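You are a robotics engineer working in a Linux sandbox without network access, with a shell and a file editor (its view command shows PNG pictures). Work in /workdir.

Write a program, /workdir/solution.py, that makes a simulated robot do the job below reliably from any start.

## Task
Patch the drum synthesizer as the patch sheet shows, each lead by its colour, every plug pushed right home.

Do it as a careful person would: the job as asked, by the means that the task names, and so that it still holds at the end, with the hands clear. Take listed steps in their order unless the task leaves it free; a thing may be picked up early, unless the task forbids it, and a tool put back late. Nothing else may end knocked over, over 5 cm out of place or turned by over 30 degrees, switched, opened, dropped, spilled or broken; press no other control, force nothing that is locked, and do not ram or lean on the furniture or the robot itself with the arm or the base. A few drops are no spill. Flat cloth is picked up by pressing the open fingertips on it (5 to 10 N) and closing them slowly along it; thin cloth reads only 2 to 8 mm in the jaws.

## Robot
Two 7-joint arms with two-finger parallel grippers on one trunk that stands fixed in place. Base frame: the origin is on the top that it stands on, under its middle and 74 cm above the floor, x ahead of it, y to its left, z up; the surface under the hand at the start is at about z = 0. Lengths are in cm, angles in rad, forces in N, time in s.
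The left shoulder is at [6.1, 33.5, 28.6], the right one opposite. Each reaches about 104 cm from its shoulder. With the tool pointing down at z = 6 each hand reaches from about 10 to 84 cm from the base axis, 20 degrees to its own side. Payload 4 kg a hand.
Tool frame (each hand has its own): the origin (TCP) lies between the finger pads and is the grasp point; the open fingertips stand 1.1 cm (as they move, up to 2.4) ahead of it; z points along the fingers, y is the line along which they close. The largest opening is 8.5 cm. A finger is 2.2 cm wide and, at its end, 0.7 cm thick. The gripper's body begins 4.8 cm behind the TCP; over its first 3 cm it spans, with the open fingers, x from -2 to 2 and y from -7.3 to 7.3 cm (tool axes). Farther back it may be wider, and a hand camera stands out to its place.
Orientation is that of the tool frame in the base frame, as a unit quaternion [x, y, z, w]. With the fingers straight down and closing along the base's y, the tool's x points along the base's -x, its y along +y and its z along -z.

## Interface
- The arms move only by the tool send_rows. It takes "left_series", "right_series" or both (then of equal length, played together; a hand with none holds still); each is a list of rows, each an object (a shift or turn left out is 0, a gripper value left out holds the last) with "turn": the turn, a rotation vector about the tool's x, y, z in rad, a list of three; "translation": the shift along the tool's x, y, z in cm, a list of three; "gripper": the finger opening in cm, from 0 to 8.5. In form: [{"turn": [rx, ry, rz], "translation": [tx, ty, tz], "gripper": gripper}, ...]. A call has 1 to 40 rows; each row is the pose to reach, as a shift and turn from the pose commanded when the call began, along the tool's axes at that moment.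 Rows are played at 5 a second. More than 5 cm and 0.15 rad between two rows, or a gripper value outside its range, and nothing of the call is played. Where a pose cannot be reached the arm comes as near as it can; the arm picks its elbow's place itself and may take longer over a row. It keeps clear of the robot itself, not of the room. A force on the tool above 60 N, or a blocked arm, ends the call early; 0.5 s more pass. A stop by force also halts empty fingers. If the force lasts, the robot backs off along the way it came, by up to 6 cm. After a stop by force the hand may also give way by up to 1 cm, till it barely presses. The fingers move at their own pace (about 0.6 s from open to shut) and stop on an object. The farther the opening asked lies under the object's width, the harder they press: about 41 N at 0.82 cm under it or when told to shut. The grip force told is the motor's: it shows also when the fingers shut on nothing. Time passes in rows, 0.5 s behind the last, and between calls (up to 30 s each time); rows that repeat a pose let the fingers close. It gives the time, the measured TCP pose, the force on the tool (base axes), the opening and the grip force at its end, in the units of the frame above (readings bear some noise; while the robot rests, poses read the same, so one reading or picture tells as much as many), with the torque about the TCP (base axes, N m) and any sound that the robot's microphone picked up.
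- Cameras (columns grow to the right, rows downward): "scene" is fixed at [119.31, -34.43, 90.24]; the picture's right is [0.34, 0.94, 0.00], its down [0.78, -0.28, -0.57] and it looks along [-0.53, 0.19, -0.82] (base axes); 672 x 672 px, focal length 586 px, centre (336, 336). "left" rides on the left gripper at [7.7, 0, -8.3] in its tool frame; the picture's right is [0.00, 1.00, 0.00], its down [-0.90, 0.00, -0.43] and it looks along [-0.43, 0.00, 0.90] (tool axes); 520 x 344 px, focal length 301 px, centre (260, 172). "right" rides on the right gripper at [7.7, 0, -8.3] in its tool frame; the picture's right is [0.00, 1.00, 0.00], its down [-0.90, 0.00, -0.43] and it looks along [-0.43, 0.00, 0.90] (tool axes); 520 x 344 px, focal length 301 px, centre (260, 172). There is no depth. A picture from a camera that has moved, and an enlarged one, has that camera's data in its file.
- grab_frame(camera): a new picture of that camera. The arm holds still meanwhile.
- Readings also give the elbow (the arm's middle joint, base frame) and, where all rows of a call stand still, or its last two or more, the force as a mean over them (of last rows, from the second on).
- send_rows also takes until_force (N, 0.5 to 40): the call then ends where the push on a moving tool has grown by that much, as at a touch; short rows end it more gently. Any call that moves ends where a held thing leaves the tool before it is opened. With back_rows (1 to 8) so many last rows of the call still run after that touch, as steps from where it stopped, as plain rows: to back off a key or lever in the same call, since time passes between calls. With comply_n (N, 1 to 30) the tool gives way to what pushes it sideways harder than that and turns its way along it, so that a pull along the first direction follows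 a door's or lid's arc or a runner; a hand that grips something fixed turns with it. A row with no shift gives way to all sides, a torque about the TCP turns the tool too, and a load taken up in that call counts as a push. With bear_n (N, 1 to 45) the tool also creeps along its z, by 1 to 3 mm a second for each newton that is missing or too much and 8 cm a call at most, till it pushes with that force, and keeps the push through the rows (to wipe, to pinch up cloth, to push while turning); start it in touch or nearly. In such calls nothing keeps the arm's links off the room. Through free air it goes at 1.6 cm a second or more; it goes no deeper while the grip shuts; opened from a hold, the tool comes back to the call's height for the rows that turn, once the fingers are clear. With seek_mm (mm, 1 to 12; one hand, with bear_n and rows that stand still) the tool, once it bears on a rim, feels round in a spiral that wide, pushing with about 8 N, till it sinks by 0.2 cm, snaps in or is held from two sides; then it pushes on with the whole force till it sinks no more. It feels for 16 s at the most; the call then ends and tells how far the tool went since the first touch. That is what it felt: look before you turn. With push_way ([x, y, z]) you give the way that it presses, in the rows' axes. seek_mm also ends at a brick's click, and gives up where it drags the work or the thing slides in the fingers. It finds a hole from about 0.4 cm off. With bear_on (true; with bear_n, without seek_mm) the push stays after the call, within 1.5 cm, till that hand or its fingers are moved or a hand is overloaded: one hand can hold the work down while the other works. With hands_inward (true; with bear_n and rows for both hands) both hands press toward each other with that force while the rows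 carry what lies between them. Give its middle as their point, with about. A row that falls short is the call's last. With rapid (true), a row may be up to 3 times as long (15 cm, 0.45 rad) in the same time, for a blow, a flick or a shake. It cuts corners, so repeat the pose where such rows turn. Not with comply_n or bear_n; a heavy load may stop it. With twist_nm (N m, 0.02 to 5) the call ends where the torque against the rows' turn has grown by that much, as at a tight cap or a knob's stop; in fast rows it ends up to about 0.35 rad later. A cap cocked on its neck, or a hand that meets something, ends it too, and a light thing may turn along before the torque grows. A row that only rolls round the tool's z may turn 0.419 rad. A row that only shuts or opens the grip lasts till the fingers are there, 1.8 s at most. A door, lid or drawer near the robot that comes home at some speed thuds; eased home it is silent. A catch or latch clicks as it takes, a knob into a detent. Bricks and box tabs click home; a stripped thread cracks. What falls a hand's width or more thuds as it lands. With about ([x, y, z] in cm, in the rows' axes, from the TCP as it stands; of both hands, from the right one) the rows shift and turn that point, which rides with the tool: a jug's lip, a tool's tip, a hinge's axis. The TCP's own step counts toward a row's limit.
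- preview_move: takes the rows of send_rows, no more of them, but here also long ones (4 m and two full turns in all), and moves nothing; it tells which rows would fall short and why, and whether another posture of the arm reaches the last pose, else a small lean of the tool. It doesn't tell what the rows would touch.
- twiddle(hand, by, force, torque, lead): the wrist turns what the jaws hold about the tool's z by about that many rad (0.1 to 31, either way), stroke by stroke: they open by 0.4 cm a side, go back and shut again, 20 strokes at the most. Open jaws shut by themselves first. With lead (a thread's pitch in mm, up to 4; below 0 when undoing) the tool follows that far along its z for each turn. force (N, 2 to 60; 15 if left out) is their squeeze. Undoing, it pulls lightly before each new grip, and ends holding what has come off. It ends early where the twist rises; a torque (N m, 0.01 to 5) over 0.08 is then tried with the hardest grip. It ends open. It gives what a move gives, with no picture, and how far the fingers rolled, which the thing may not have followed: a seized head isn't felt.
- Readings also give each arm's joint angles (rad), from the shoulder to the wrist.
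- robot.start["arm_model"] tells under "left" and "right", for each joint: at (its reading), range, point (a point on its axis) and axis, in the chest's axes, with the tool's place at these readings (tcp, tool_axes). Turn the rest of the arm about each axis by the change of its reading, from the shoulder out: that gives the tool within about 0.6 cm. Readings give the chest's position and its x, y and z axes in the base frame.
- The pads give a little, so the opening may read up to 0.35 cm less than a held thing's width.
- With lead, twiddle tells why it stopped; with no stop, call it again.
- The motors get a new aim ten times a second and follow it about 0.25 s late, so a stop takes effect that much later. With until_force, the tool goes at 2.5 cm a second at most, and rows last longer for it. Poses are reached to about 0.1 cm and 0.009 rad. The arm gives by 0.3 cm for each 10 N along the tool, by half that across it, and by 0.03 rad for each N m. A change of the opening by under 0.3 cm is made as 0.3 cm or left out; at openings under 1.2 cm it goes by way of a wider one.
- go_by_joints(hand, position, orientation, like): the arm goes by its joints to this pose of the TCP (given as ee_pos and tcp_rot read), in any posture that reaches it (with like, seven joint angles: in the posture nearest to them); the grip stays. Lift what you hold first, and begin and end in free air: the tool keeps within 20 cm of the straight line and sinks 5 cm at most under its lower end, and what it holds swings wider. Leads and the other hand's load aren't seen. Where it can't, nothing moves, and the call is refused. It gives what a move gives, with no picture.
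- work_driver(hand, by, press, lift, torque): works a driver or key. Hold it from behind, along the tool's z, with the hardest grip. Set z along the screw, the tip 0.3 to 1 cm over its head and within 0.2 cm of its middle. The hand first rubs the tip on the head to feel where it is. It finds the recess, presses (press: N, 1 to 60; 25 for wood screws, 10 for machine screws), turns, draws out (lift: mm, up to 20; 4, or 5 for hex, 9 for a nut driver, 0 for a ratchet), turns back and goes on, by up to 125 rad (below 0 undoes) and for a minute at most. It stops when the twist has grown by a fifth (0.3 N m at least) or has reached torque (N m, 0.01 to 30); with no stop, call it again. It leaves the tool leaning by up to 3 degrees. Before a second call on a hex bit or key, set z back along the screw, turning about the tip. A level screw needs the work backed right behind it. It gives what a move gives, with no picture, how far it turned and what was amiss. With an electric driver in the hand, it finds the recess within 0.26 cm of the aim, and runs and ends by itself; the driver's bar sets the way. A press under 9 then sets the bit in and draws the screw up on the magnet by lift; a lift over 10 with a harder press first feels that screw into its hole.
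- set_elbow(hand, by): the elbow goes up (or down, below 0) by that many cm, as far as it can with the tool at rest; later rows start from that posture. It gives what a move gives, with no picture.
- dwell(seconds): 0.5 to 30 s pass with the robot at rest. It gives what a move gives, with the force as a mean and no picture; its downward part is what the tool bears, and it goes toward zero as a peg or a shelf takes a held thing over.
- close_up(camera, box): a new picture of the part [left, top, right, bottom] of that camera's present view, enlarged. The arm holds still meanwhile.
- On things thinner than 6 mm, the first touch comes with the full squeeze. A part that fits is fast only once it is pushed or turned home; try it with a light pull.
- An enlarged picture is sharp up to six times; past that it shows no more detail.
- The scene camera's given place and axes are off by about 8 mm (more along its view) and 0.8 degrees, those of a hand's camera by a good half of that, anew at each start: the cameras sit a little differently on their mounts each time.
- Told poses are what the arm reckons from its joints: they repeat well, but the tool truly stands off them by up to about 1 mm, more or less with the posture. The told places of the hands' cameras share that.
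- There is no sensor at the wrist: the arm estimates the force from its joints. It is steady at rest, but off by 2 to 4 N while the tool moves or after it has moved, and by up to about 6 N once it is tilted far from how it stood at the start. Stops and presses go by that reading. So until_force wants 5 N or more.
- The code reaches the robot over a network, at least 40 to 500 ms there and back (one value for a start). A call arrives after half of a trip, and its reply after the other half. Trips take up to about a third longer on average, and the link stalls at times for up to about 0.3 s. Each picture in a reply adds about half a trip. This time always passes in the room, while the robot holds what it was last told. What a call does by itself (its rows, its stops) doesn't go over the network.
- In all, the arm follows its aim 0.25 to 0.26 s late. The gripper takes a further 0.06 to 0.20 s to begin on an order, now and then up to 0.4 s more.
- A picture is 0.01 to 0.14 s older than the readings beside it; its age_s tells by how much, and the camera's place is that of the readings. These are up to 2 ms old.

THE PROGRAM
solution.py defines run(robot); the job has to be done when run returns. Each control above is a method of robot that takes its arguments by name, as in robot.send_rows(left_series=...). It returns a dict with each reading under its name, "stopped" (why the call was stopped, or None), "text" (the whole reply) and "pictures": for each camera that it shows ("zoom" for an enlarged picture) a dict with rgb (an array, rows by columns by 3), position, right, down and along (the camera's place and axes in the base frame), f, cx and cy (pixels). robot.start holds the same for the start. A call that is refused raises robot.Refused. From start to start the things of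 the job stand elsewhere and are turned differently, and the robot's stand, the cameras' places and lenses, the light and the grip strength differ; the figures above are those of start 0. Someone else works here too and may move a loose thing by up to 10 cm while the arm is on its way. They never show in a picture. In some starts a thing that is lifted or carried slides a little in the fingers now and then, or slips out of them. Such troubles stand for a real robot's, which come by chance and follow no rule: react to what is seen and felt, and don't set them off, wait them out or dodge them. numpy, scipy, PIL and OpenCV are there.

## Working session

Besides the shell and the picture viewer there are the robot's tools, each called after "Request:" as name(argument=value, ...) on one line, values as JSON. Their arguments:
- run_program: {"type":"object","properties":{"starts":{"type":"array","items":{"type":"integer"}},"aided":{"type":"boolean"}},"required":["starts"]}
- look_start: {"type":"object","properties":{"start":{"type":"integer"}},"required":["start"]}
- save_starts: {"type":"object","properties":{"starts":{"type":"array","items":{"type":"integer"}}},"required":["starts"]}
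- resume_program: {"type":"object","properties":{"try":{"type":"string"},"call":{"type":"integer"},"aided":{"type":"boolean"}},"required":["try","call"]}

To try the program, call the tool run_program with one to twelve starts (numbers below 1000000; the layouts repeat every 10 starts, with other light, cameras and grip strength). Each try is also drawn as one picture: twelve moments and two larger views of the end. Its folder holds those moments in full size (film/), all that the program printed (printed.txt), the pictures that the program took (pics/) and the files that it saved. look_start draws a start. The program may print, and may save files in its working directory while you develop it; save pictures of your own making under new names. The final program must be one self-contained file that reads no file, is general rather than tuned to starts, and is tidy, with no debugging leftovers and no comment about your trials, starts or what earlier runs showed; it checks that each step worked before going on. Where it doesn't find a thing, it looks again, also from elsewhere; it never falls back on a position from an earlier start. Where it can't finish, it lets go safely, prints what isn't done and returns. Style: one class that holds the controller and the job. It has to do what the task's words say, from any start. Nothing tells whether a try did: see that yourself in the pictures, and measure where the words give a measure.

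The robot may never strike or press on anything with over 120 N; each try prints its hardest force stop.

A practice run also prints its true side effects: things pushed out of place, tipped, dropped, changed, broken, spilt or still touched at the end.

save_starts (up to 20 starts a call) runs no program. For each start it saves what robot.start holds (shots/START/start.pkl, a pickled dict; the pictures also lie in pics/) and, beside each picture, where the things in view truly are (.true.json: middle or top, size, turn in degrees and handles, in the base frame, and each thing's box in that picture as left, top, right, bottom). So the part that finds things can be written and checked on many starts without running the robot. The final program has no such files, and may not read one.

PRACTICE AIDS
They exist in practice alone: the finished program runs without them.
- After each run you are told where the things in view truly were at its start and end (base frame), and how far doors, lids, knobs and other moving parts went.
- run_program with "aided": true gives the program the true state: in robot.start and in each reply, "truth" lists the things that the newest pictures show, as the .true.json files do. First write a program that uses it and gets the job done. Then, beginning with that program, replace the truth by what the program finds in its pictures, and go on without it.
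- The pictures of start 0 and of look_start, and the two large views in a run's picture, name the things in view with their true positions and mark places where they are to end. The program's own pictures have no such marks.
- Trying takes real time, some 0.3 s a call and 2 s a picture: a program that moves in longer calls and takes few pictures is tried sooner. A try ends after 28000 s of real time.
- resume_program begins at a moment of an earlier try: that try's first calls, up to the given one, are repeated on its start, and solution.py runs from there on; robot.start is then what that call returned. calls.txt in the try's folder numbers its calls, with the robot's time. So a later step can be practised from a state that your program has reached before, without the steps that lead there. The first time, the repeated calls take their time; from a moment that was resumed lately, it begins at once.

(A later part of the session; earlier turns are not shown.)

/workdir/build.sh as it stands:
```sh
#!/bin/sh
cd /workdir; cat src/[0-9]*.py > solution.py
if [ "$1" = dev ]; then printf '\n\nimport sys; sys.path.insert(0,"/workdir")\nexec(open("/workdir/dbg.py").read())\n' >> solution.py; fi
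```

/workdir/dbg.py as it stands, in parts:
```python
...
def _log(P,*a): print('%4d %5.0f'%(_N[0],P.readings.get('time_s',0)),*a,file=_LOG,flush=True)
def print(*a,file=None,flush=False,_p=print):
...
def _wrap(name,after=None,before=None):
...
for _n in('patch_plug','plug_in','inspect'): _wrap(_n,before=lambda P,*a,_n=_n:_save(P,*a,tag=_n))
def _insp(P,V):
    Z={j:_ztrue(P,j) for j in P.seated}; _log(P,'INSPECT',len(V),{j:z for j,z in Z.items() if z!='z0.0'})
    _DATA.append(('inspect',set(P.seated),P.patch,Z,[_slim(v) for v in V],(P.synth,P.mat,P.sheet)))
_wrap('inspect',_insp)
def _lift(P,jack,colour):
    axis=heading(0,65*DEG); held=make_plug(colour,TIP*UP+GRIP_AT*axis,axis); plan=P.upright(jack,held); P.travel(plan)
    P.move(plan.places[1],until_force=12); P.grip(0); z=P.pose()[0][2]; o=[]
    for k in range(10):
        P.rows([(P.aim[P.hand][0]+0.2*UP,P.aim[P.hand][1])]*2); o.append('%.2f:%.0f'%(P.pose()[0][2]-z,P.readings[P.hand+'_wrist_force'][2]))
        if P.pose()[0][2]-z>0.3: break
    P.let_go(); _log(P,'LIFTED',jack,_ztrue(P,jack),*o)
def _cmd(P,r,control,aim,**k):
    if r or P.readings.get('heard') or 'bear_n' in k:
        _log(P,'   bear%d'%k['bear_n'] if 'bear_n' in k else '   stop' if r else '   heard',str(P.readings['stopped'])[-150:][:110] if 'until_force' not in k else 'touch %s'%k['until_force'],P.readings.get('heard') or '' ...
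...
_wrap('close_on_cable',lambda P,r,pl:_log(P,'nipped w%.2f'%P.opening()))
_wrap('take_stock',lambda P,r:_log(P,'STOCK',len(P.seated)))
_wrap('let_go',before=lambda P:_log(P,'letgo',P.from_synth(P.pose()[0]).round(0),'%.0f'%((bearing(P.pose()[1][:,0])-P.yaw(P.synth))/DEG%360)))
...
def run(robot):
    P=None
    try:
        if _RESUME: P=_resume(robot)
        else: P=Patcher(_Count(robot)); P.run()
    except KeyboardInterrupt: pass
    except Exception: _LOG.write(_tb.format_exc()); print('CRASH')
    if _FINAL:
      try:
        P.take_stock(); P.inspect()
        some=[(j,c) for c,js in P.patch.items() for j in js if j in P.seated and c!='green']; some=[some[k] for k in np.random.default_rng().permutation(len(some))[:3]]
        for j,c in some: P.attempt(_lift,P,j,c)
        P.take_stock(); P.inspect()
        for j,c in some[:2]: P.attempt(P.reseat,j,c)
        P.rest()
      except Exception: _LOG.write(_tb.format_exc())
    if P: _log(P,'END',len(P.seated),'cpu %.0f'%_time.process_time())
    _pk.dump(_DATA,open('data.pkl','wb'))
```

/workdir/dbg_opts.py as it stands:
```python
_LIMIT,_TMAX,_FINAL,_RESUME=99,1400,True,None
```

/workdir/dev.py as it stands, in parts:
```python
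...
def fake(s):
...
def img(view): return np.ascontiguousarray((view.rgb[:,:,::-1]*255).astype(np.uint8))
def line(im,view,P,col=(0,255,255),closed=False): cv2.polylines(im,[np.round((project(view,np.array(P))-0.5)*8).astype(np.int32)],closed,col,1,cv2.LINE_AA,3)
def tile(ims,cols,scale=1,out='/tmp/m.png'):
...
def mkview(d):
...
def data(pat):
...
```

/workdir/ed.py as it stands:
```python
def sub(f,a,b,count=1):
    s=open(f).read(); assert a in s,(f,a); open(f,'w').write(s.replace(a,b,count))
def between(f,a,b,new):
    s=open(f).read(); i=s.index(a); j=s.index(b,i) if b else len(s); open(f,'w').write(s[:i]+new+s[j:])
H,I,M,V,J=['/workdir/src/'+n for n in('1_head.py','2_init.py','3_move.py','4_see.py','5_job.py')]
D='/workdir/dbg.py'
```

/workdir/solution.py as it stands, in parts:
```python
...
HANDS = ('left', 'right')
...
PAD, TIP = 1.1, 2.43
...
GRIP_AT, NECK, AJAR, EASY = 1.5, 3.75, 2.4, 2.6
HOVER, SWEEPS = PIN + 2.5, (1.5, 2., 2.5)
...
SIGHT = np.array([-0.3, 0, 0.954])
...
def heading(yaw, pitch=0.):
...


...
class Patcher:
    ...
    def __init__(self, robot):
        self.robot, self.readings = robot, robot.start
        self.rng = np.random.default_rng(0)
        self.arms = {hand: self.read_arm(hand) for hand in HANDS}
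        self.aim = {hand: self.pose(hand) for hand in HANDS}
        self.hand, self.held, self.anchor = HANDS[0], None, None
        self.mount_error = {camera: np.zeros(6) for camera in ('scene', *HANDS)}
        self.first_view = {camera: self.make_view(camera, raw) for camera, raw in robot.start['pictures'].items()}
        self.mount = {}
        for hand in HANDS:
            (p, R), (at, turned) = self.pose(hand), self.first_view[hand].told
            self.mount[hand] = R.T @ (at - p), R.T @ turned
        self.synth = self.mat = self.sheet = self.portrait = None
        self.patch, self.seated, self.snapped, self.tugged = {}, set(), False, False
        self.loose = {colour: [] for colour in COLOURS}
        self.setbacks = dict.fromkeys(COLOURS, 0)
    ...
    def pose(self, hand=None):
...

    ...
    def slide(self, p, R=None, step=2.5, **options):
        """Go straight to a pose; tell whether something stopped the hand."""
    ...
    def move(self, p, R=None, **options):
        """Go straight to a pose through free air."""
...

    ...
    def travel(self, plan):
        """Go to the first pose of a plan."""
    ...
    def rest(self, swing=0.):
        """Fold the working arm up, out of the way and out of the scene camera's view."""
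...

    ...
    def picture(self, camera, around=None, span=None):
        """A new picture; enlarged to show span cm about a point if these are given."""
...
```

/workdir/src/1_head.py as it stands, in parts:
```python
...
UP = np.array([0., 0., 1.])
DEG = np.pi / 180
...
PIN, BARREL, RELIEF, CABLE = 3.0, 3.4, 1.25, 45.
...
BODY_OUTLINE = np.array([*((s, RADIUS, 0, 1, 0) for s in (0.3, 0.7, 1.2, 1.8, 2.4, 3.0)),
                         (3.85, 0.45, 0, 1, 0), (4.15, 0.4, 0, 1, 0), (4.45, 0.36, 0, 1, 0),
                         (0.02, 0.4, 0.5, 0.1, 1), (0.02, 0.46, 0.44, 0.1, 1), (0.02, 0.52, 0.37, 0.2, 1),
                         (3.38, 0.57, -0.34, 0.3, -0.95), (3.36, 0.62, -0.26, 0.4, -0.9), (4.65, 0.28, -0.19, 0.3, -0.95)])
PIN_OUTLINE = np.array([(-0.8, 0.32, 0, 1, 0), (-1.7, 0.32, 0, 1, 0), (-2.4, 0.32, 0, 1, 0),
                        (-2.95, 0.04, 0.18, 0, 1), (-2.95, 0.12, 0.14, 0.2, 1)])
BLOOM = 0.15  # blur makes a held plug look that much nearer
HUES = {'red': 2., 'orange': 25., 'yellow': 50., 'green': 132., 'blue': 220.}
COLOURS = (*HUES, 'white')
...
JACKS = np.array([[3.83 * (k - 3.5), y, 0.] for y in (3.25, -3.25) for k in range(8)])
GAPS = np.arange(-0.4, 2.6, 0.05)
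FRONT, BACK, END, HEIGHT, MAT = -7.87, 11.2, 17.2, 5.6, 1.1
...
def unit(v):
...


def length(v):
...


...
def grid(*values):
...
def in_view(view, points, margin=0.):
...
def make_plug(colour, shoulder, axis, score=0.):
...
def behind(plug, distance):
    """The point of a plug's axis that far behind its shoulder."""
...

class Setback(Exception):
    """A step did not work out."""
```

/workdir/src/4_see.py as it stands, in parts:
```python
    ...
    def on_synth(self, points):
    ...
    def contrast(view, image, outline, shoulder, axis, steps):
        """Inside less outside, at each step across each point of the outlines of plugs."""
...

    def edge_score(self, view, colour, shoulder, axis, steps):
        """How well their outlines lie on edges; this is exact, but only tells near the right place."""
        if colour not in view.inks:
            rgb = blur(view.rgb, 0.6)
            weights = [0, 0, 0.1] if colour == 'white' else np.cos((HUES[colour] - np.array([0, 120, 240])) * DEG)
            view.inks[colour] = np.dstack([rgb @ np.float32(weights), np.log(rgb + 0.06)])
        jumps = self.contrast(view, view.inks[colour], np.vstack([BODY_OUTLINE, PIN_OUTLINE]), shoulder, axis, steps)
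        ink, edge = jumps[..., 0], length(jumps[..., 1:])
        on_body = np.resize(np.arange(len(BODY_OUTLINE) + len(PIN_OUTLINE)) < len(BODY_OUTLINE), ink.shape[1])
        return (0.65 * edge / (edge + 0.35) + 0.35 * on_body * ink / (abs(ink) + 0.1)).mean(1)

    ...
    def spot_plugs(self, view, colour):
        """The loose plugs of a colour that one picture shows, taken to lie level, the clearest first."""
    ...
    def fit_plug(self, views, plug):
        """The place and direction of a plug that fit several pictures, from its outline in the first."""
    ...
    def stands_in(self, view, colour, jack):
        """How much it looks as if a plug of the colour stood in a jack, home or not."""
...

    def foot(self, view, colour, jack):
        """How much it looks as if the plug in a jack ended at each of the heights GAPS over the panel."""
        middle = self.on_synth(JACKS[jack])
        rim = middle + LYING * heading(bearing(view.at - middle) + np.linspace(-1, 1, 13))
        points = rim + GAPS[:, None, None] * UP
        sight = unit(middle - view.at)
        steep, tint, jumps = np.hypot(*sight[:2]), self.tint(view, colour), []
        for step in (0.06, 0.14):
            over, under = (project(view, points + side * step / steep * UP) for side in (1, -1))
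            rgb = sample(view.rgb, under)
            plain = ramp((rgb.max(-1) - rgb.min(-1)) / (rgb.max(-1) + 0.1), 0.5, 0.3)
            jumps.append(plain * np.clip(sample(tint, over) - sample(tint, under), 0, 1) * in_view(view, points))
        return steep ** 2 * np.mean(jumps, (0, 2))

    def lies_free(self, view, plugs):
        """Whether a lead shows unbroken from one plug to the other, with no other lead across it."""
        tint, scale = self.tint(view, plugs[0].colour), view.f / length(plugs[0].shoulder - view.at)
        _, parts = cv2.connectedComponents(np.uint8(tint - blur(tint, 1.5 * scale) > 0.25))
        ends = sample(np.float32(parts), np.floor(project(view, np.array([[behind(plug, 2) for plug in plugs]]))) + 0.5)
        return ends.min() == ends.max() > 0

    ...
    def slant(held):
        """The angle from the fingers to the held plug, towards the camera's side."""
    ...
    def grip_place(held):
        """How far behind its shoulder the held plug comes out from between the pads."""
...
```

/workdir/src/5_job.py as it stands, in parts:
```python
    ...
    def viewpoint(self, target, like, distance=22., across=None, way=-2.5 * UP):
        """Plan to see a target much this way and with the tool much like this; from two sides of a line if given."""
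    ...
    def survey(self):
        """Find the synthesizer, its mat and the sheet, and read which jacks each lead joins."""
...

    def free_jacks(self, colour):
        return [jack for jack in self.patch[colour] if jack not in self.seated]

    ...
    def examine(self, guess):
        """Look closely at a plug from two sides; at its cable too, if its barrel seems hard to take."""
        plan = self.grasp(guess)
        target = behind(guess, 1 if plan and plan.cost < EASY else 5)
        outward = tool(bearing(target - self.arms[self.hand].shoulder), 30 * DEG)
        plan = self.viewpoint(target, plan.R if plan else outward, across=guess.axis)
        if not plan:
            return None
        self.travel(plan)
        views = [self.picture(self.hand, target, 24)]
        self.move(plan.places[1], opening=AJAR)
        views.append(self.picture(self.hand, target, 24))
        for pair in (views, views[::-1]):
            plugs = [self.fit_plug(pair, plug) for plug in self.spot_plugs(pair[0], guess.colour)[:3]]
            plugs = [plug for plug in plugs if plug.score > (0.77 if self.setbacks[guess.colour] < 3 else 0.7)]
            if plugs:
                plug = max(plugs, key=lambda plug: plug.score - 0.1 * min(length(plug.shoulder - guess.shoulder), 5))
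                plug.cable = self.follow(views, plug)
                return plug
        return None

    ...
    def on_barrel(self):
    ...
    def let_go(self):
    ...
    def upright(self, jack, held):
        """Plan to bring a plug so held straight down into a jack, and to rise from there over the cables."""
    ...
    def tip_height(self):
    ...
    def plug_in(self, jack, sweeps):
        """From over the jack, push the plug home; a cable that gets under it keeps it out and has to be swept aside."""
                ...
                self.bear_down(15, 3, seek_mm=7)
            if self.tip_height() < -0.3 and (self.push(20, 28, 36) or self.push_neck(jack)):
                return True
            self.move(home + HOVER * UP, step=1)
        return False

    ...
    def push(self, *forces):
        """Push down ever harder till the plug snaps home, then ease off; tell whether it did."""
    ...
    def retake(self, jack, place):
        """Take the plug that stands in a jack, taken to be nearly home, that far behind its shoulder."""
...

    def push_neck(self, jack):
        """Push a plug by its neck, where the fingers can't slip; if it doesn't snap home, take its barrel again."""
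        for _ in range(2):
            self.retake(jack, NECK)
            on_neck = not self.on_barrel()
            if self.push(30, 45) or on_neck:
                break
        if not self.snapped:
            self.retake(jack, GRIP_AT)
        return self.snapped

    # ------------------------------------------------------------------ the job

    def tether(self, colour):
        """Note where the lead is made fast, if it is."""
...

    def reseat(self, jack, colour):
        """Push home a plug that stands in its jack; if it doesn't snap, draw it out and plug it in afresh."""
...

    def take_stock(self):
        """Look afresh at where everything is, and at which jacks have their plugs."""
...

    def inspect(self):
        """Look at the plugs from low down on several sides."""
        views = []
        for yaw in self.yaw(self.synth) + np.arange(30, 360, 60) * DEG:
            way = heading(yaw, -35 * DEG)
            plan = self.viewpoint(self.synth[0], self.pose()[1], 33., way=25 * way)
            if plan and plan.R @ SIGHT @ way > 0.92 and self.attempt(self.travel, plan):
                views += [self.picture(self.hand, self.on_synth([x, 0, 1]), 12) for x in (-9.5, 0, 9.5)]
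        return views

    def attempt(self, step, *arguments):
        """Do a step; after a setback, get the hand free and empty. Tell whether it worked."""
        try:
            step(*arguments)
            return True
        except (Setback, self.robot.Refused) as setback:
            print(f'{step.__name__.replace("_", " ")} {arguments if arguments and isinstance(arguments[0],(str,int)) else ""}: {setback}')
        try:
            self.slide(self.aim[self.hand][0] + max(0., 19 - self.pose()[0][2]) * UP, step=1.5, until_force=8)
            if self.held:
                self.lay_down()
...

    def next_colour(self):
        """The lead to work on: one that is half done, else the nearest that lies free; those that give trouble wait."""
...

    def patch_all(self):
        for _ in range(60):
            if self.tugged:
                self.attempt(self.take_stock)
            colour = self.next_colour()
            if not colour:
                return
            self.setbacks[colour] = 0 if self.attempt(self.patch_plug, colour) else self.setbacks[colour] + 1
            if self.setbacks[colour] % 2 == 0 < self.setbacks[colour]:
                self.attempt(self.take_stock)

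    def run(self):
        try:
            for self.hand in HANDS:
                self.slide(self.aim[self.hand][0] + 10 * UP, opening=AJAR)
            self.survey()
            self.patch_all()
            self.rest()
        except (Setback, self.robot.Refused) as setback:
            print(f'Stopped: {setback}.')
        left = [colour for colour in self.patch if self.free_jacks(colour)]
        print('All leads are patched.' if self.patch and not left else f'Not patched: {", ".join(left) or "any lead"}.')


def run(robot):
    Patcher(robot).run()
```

```bash
cd /workdir && cat > t28.py <<'E'
from dev import *
D=data('023_start42'); k=[i for i,d in enumerate(D) if d[1]=='lying' and d[3] is not None and d[4] is not None and length(behind(d[3],.8)-behind(d[4],.8))>2]
print(k); i=k[0]; ims=[]
for v in D[i][5]:
    v=mkview(v); im=img(v); line(im,v,[behind(D[i][3],-PIN),behind(D[i][3],0)],(255,0,255)); line(im,v,[behind(D[i][3],0),behind(D[i][3],BARREL)]); ims.append(im)
for d in D[i+1:i+5]: ims.append(img(mkview(d[5])))
tile(ims,3,0.8)
P=fake(0)
for r in ('023_start42','023_start43','023_start47','023_start48'):
    E=[];Sc=[]
    for d in data(r):
        if d[1]=='held' and d[4] is not None:
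            h,t=d[3],d[4]; e=behind(h,-PIN)-behind(t,-PIN); n=np.cross([0,1,0],t.axis)
            if length(e)<1: Sc.append(h.score)
            if P.slant(d[3])<0.6 and length(e)<1: E.append([e@n,e@t.axis,P.grip_place(h),P.grip_place(t),(P.slant(h)-P.slant(t))/DEG,(behind(h,P.grip_place(h))-behind(t,P.grip_place(h)))@n])
    E=np.array(E); m=np.median(E,0); print(r,len(E),'med',m,'mad',1.48*np.median(abs(E-m),0),np.percentile(Sc,[0,10,50]))
E
python3 t28.py
```

```text
[20]
023_start42 14 med [-0.08  0.14  1.82  1.58  0.88 -0.2 ] mad [0.06 0.08 0.11 0.07 0.74 0.14] [0.37 0.42 0.54]
023_start43 20 med [-0.18 -0.02  1.81  1.75  0.37 -0.22] mad [0.11 0.07 0.24 0.28 1.29 0.13] [0.32 0.41 0.53]
023_start47 19 med [-0.12  0.1   1.84  1.69  0.75 -0.18] mad [0.08 0.11 0.23 0.19 0.74 0.09] [0.37 0.42 0.52]
023_start48 21 med [-0.15  0.13  1.86  1.58  0.75 -0.17] mad [0.19 0.14 0.27 0.16 1.11 0.14] [0.32 0.41 0.54]
```

View /tmp/m.png

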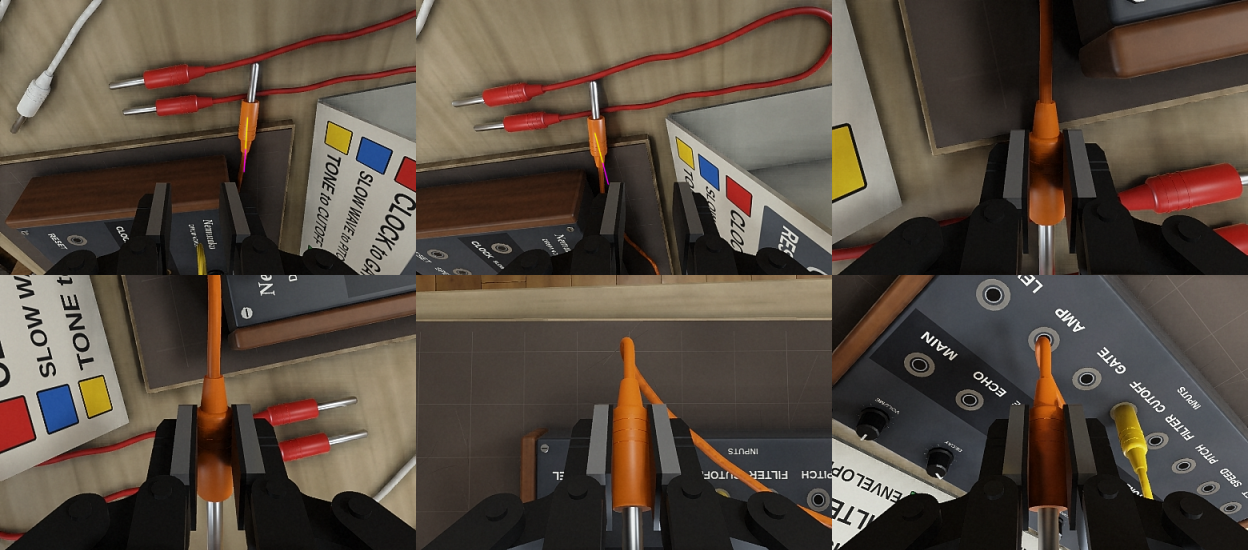

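```bash
cd /workdir && python3 - <<'E'
from ed import *
sub(H,"BLOOM = 0.15 ","BLOOM = 0.07 ")
sub(H,"""class Setback(""","""def reversed_plug(plug):
    return make_plug(plug.colour, behind(plug, BARREL), -plug.axis, plug.score)


class Setback(""")
sub(J,"""            plugs = [self.fit_plug(pair, plug) for plug in self.spot_plugs(pair[0], guess.colour)[:3]]
""","""            plugs = [max((self.fit_plug(pair, way) for way in (plug, reversed_plug(plug))), key=lambda way: way.score)
                     for plug in self.spot_plugs(pair[0], guess.colour)[:3]]
""")
E
./build.sh; cat > t29.py <<'E'
from dev import *
P=fake(0); o=[]
for d in data('02[03]*'):
    if d[1]=='lying' and d[3] is not None and len(d[5])==2:
        P.synth,P.mat,P.sheet=d[6]; V=[mkview(v) for v in d[5]]; t=time.time()
        a=P.fit_plug(V,d[3]); b=P.fit_plug(V,reversed_plug(d[3])); dt=time.time()-t
        err=None if d[4] is None else length(behind(d[3],.8)-behind(d[4],.8))
        o.append((a.score-b.score,a.score,b.score,d[0],d[3].colour,err))
for x in sorted(o,key=lambda x:x[0])[:10]: print('%.2f %.2f %.2f'%x[:3],*x[3:])
print(len(o),np.percentile([x[0] for x in o],[10,50,90]),dt)
print([('%.2f %.2f'%x[1:3],x[4],round(x[5],1)) for x in o if x[5] and x[5]>0.6])
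E
python3 t29.py
```

```text
-0.13 0.86 0.99 023_start42 orange 3.0458114458543473
0.03 0.81 0.78 020_start39 white 0.1150567348840308
0.11 1.04 0.93 020_start31 white 0.1669604495911421
0.12 1.00 0.88 020_start34 white 0.057383420896214905
0.12 1.05 0.92 023_start43 white 0.12888364591373938
0.12 1.01 0.89 020_start30 white 0.14748218537708105
0.13 1.12 0.99 020_start31 white 0.1845541868250749
0.13 1.01 0.89 020_start30 white 0.0991019791347285
0.14 1.04 0.90 020_start31 white 0.07609002699511487
0.14 1.01 0.87 023_start47 white 0.10203248186760625
120 [0.15 0.31 0.33] 0.11264491081237793
[('0.86 0.99', 'orange', np.float64(3.0))]
```

```bash
cd /workdir && python3 - <<'E'
from ed import *
sub(H,"GAPS = np.arange(-0.4, 2.6, 0.05)","GAPS = np.arange(-0.8, 2.6, 0.05)  # heights of a plug's shoulder over the panel that are tried")
sub(V,"def edge_score(self, view, colour, shoulder, axis, steps):","def edge_score(self, view, colour, shoulder, axis, steps, pin=True):")
sub(V,"""        jumps = self.contrast(view, view.inks[colour], np.vstack([BODY_OUTLINE, PIN_OUTLINE]), shoulder, axis, steps)
        ink, edge = jumps[..., 0], length(jumps[..., 1:])
        on_body = np.resize(np.arange(len(BODY_OUTLINE) + len(PIN_OUTLINE)) < len(BODY_OUTLINE), ink.shape[1])
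""","""        outline = np.vstack([BODY_OUTLINE, PIN_OUTLINE]) if pin else BODY_OUTLINE
        jumps = self.contrast(view, view.inks[colour], outline, shoulder, axis, steps)
        ink, edge = jumps[..., 0], length(jumps[..., 1:])
        on_body = np.resize(np.arange(len(outline)) < len(BODY_OUTLINE), ink.shape[1])
""")
between(V,"    def foot(self","    def lies_free",'''    def gap_odds(self, views, jack):
        """How likely, as a logarithm, the plug in a jack stands at each of the heights GAPS; views are from one place."""
        middle, (gap, aside) = self.on_synth(JACKS[jack]), grid(GAPS, np.linspace(-0.12, 0.12, 5))
        shoulder = middle + gap[:, None] * UP + aside[:, None] * unit(np.cross(UP, middle - views[0].at))
        scores = [self.edge_score(view, self.colour_of(jack), shoulder, 0 * shoulder - UP, (0.03, 0.06), pin=False)
                  for view in views if in_view(view, np.array([middle, middle + BARREL * UP]), 5).all()]
        odds = np.exp(10 * np.mean(scores or [0 * gap], 0).reshape(len(GAPS), -1).max(1))
        return np.log(odds / odds.sum() + 0.002)

    def gaps(self, sides):
        """How much higher than most each seated plug stands, by pictures from several sides."""
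        jacks, total = sorted(self.seated), 0
        for views in sides:
            odds = np.array([self.gap_odds(views, jack) for jack in jacks])
            total += np.roll(odds, abs(GAPS).argmin() - odds.sum(0)[GAPS < 0.4].argmax(), 1)
        heights = GAPS[total.argmax(1)]
        return dict(zip(jacks, heights - np.median(heights)))

''')
sub(J,"""    def free_jacks(self, colour):""","""    def colour_of(self, jack):
        return next(colour for colour, jacks in self.patch.items() if jack in jacks)

    def free_jacks(self, colour):""")
E
./build.sh; cat > t27.py <<'E'
from dev import *
E=[];T=[]
for d in data(sys.argv[1] if len(sys.argv)>1 else '02[3-9]*'):
    if d[1]!='inspect': continue
    P=fake(int(d[0].split('start')[1])); P.synth=d[6][0]; P.seated=d[2]; P.patch=d[3]; V=[mkview(v) for v in d[5]]; t=time.time()
    e=P.gaps([V[g:g+3] for g in range(0,len(V),3)])
    print(d[0],len(V),*['%d:%s>%.2f'%(j,d[4][j][1:],e[j]) for j in sorted(e) if abs(e[j])>0.07 or d[4][j] not in('z0.0','z?')])
    for j in e: E.append(e[j]); T.append(0 if d[4][j]=='z?' else float(d[4][j][1:]))
E,T=np.array(E),np.array(T); print('rms %.3f'%np.sqrt(np.mean((E-T)**2)),'max home %.2f'%E[T==0].max(),time.time()-t)
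E
python3 t27.py
```

```text
023_start42 12
023_start42 12 1:0.0>0.10 10:0.0>-0.10 12:0.4>0.30
023_start43 12 2:0.1>0.10
023_start43 12 2:0.1>0.10 3:0.3>0.30 11:0.3>0.30 14:0.1>0.05
023_start47 12 11:0.2>0.15
023_start47 12 10:0.0>-0.10 11:0.2>0.10 12:0.4>0.35 13:0.0>-0.10 14:0.5>0.40 15:?>-0.10
023_start48 12 0:0.0>-0.10 10:0.1>0.00
023_start48 12 0:0.0>-0.10 2:0.4>0.35 10:0.1>0.00 14:0.5>0.45
rms 0.048 max home 0.10 0.258467435836792
```

```bash
cd /workdir && cat > t30.py <<'E'
from dev import *
A=[];B=[]
for d in data('02[3-9]*'):
    if d[1]!='inspect': continue
    P=fake(int(d[0].split('start')[1])); P.synth=d[6][0]; P.seated=d[2]; P.patch=d[3]; V=[mkview(v) for v in d[5]]
    for j in range(16):
        for c in COLOURS:
            own=j in P.patch[c] and j in P.seated
            if not own and j in P.seated: continue
            s=sorted(P.stands_in(v,c,j) for v in V if in_view(v,P.on_synth(JACKS[j]+np.array([0*UP,3.4*UP])),5).all())
            if not s: continue
            (A if own else B).append((round(float(s[-1]),2),round(float(np.median(s)),2),j,c,d[0][-2:]))
print(sorted(A)[:6]); print(sorted(B)[-6:]); print(sorted(A,key=lambda x:x[1])[:6]); print(sorted(B,key=lambda x:x[1])[-6:])
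E
python3 t30.py
```

```text
[(0.73, 0.64, 11, 'white', '48'), (0.73, 0.7, 11, 'white', '47'), (0.74, 0.6, 11, 'white', '43'), (0.75, 0.69, 3, 'white', '43'), (0.75, 0.69, 10, 'blue', '42'), (0.79, 0.67, 5, 'green', '42')]
[(0.56, 0.48, 9, 'white', '42'), (0.57, 0.39, 6, 'white', '42'), (0.58, 0.46, 8, 'white', '42'), (0.59, 0.4, 5, 'white', '43'), (0.61, 0.41, 9, 'white', '47'), (0.63, 0.48, 9, 'white', '43')]
[(0.89, 0.57, 11, 'white', '47'), (0.74, 0.6, 11, 'white', '43'), (0.82, 0.63, 11, 'white', '48'), (0.73, 0.64, 11, 'white', '48'), (0.99, 0.65, 0, 'red', '42'), (0.79, 0.67, 5, 'green', '42')]
[(0.58, 0.46, 8, 'white', '42'), (0.56, 0.47, 6, 'white', '48'), (0.56, 0.48, 9, 'white', '42'), (0.55, 0.48, 9, 'white', '42'), (0.63, 0.48, 9, 'white', '43'), (0.53, 0.5, 9, 'white', '43')]
```

```bash
cd /workdir && python3 - <<'E'
from ed import *
sub(J,"""            if self.tip_height() < -0.3 and (self.push(20, 28, 36) or self.push_neck(jack)):
                return True
            self.move(home + HOVER * UP, step=1)
""","""            if self.tip_height() < -0.3:
                if self.push(20, 28, 36) or self.push_neck(jack):
                    return True
                self.retake(jack, GRIP_AT)
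            self.slide(home + HOVER * UP, step=1)
""")
between(J,"    def push_neck(self","    # ------------------------------------------------------------------ the job",'''    def push_neck(self, jack):
        """Push a plug by its neck, where the fingers can't slip; tell whether it snapped home."""
        for _ in range(2):
            self.retake(jack, NECK)
            on_neck = not self.on_barrel()
            if self.push(30, 45) or on_neck:
                break
        return self.snapped

''')
between(J,"    def reseat(self","    def take_stock",'''    def reseat(self, jack):
        """Push home a plug that stands in its jack; if that has been done before, plug it in afresh."""
        colour, axis = self.colour_of(jack), heading(0, 65 * DEG)
        held = make_plug(colour, TIP * UP + GRIP_AT * axis, axis)
        plan = self.upright(jack, held)
        self.travel(plan)
        self.move(plan.places[1] + NECK * UP, until_force=12)
        self.seated.discard(jack)
        self.tether(colour)
        self.held, self.snapped = held, False
        self.pressed ^= {jack}
        if jack in self.pressed:
            self.push_neck(jack)
        else:
            self.retake(jack, GRIP_AT)
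            self.slide(plan.places[1] + HOVER * UP, step=1)
            if not self.plug_in(jack, SWEEPS):
                raise Setback('the plug did not go into its jack')
        self.seated.add(jack)
        self.let_go()

''')
between(J,"    def inspect(self","    def attempt",'''    def inspect(self):
        """Pictures of the plugs from low down, for each side that the hand gets to."""
        sides = []
        for yaw in self.yaw(self.synth) + np.arange(30, 360, 60) * DEG:
            way = heading(yaw, -35 * DEG)
            plan = self.viewpoint(self.synth[0], self.pose()[1], 33., way=25 * way)
            if plan and plan.R @ SIGHT @ way > 0.92 and self.attempt('Inspecting', self.travel, plan):
                sides.append([self.picture(self.hand, self.on_synth([x, 0, 1]), 12) for x in (-9.5, 0, 9.5)])
        return sides

    def find_proud(self):
        """Note the seated plugs that don't look right home; one that was pressed gets the benefit of the doubt."""
        sides = self.inspect()
        self.proud = set()
        for jack, gap in self.gaps(sides).items() if sides else ():
            likeness = max(self.stands_in(view, self.colour_of(jack), jack) for views in sides for view in views)
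            if gap > (0.22 if jack in self.pressed else 0.12) or likeness < (0.6 if jack in self.pressed else 0.68):
                self.proud.add(jack)

''')
sub(J,"def attempt(self, step, *arguments):","def attempt(self, title, step, *arguments):")
between(J,"            print(f'{step.__name__","        try:\n            self.slide(self.aim[self.hand][0] + max","""            print(f'{title}: {setback}.')
""")
between(J,"    def patch_all(self","def run(robot)",'''    def patch_all(self):
        """Plug in every plug that can be."""
        for _ in range(60):
            if self.tugged:
                self.attempt('Taking stock', self.take_stock)
            colour = self.next_colour()
            if not colour:
                return
            done = self.attempt(f'The {colour} lead', self.patch_plug, colour)
            self.setbacks[colour] = 0 if done else self.setbacks[colour] + 1
            if self.setbacks[colour] % 2 == 0 < self.setbacks[colour]:
                self.attempt('Taking stock', self.take_stock)

    def finish(self):
        """Patch, look the work over and mend it, till nothing is amiss."""
        for chances in range(6, -1, -1):
            self.patch_all()
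            self.attempt('Taking stock', self.take_stock)
            self.find_proud()
            if not chances or not (self.proud or self.next_colour()):
                return
            for jack in sorted(self.proud):
                colour = self.colour_of(jack)
                self.setbacks[colour] += not self.attempt(f'The {colour} lead', self.reseat, jack)

    def run(self):
        try:
            for self.hand in HANDS:
                self.slide(self.aim[self.hand][0] + 10 * UP, opening=AJAR)
            self.survey()
            self.finish()
            self.rest()
        except (Setback, self.robot.Refused) as setback:
            print(f'Stopped: {setback}.')
        left = [colour for colour, jacks in self.patch.items() if not set(jacks) <= self.seated - self.proud]
        print('All leads are patched.' if self.patch and not left else f'Not done: {", ".join(left) or "any lead"}.')


''')
sub(I,"""        self.patch, self.seated, self.snapped, self.tugged = {}, set(), False, False
""","""        self.patch, self.seated, self.pressed, self.proud = {}, set(), set(), set()
        self.snapped = self.tugged = False
""")
sub(D,"""def _insp(P,V):
""","""def _insp(P,S):
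    V=sum(S,[]); _log(P,'GAPS',{j:round(float(g),2) for j,g in P.gaps(S).items() if abs(g)>0.07} if S else None)
""")
between(D,"    if _FINAL:\n","    if P: _log","")
between(D,"def _lift(","def _cmd(","")
sub(D,"_wrap('take_stock'","_wrap('find_proud',lambda P,r:_log(P,'PROUD',P.proud))\n_wrap('take_stock'")
E
echo "_LIMIT,_TMAX,_FINAL,_RESUME=99,2600,False,None" > dbg_opts.py; ./build.sh dev; python3 -c "import ast;ast.parse(open('solution.py').read())"; cat brief.sh; sed -n '/def attempt/,/def next_colour/p' src/5_job.py
```

```text
#!/bin/sh
# one line per attempt
for r in "$@"; do python3 - "$r" <<'PY'
import re,sys
out=[]
for l in open('/workdir/runs/%s/log.txt'%sys.argv[1]):
    w=l.split(); t=' '.join(w[2:])
    if not w: continue
    if w[0]=='>>': out.append('!!'+' '.join(w[1:]).split(': ')[-1])
    elif t.startswith('====='): out.append('\n%s#%s %s%s'%(w[1],w[0],w[3],w[4]))
    elif t.startswith('examine: none'): out.append('NONE')
    elif t.startswith('examine'): m=re.search(r'\[(.*?)\]@(\d+),(-?\d+) s([\d.]+)',t); out.append('(%s)@%s%s'%(','.join('%.0f'%float(x) for x in m[1].split()[:2]),m[2],'' if abs(int(m[3]))<9 else '/'+m[3])+(' sc'+m[4] if float(m[4])<.8 else ''))
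    elif t.startswith('grasp'): out.append(('g%s' if int(w[15])<4 else 'NIP%s')%w[5]+(' k'+w[9] if abs(int(w[9]))>25 else ''))
    elif t.startswith('held'):
        m=re.search(r'TIPERR \[(.*?)\]',t); e=sum(float(x)**2 for x in m[1].split())**.5 if m else 0
        out.append('%s/%.1f'%(w[3],float(w[4][1:]))+('E%.1f'%e if e>0.6 else ''))
    elif t.startswith('insert'): out.append('J%s@%s'%(w[3],w[5] if len(w)>5 else 'None'))
    elif 'snap' in t: out.append('SNAP'+(w[2][4:] if t.startswith('bear') else '')+(' POP' if 'pop' in t else ''))
    elif t.startswith('bear2 '): pass
    elif t.startswith('bear'): m=re.search(r'tip (-?[\d.]+)',t); out.append('B%s:%s'%(w[2][4:],m and m[1])+(' POP' if 'pop' in t else ''))
    elif t.startswith('stop') or t.startswith('heard'):
        m=re.search(r'tip (-?[\d.]+)',t); k=re.search(r'touch (\d+)',t)
        out.append(('t'+k[1] if k else 'sank' if 'sank' in t else 'STOP:'+re.sub(r'.*hand\): ','',t)[:40])+(':%.1f'%float(m[1]) if m else '')+(' POP' if 'pop' in t else '')+(' THUD' if 'thud' in t else ''))
    elif t.startswith(('TRACK','FORCE','END','STOCK','INSPECT','LIFTED')): out.append(t)
    elif t.startswith(('lay_down','rest','reseat','rake','sweep','push_neck')): out.append(t.upper())
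    elif not w[0].isdigit(): out.append(l.strip())
print('##',sys.argv[1],' '.join(out))
PY
done
    def attempt(self, title, step, *arguments):
        """Do a step; after a setback, get the hand free and empty. Tell whether it worked."""
        try:
            step(*arguments)
            return True
        except (Setback, self.robot.Refused) as setback:
            print(f'{title}: {setback}.')
        try:
            self.slide(self.aim[self.hand][0] + max(0., 19 - self.pose()[0][2]) * UP, step=1.5, until_force=8)
            if self.held:
                self.lay_down()
        except (Setback, self.robot.Refused):
            self.held = None
            self.slide(self.aim[self.hand][0] * [1, 1, 0], until_force=6)
            self.grip(AJAR)
            self.slide(self.aim[self.hand][0] + 6 * UP)
        self.grip(AJAR)
        return False

    def next_colour(self):
```

```bash
cd /workdir && python3 - <<'E'
from ed import *
sub(J,"""                self.seated.add(jack)
                return self.let_go()""","""                self.seated.add(jack)
                self.pressed.discard(jack)
                return self.let_go()""")
E
sed -i "s/'INSPECT','LIFTED'/'GAPS','PROUD'/" brief.sh; ./build.sh dev; cp -r src old/src_024
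```

```text
(no output)
```

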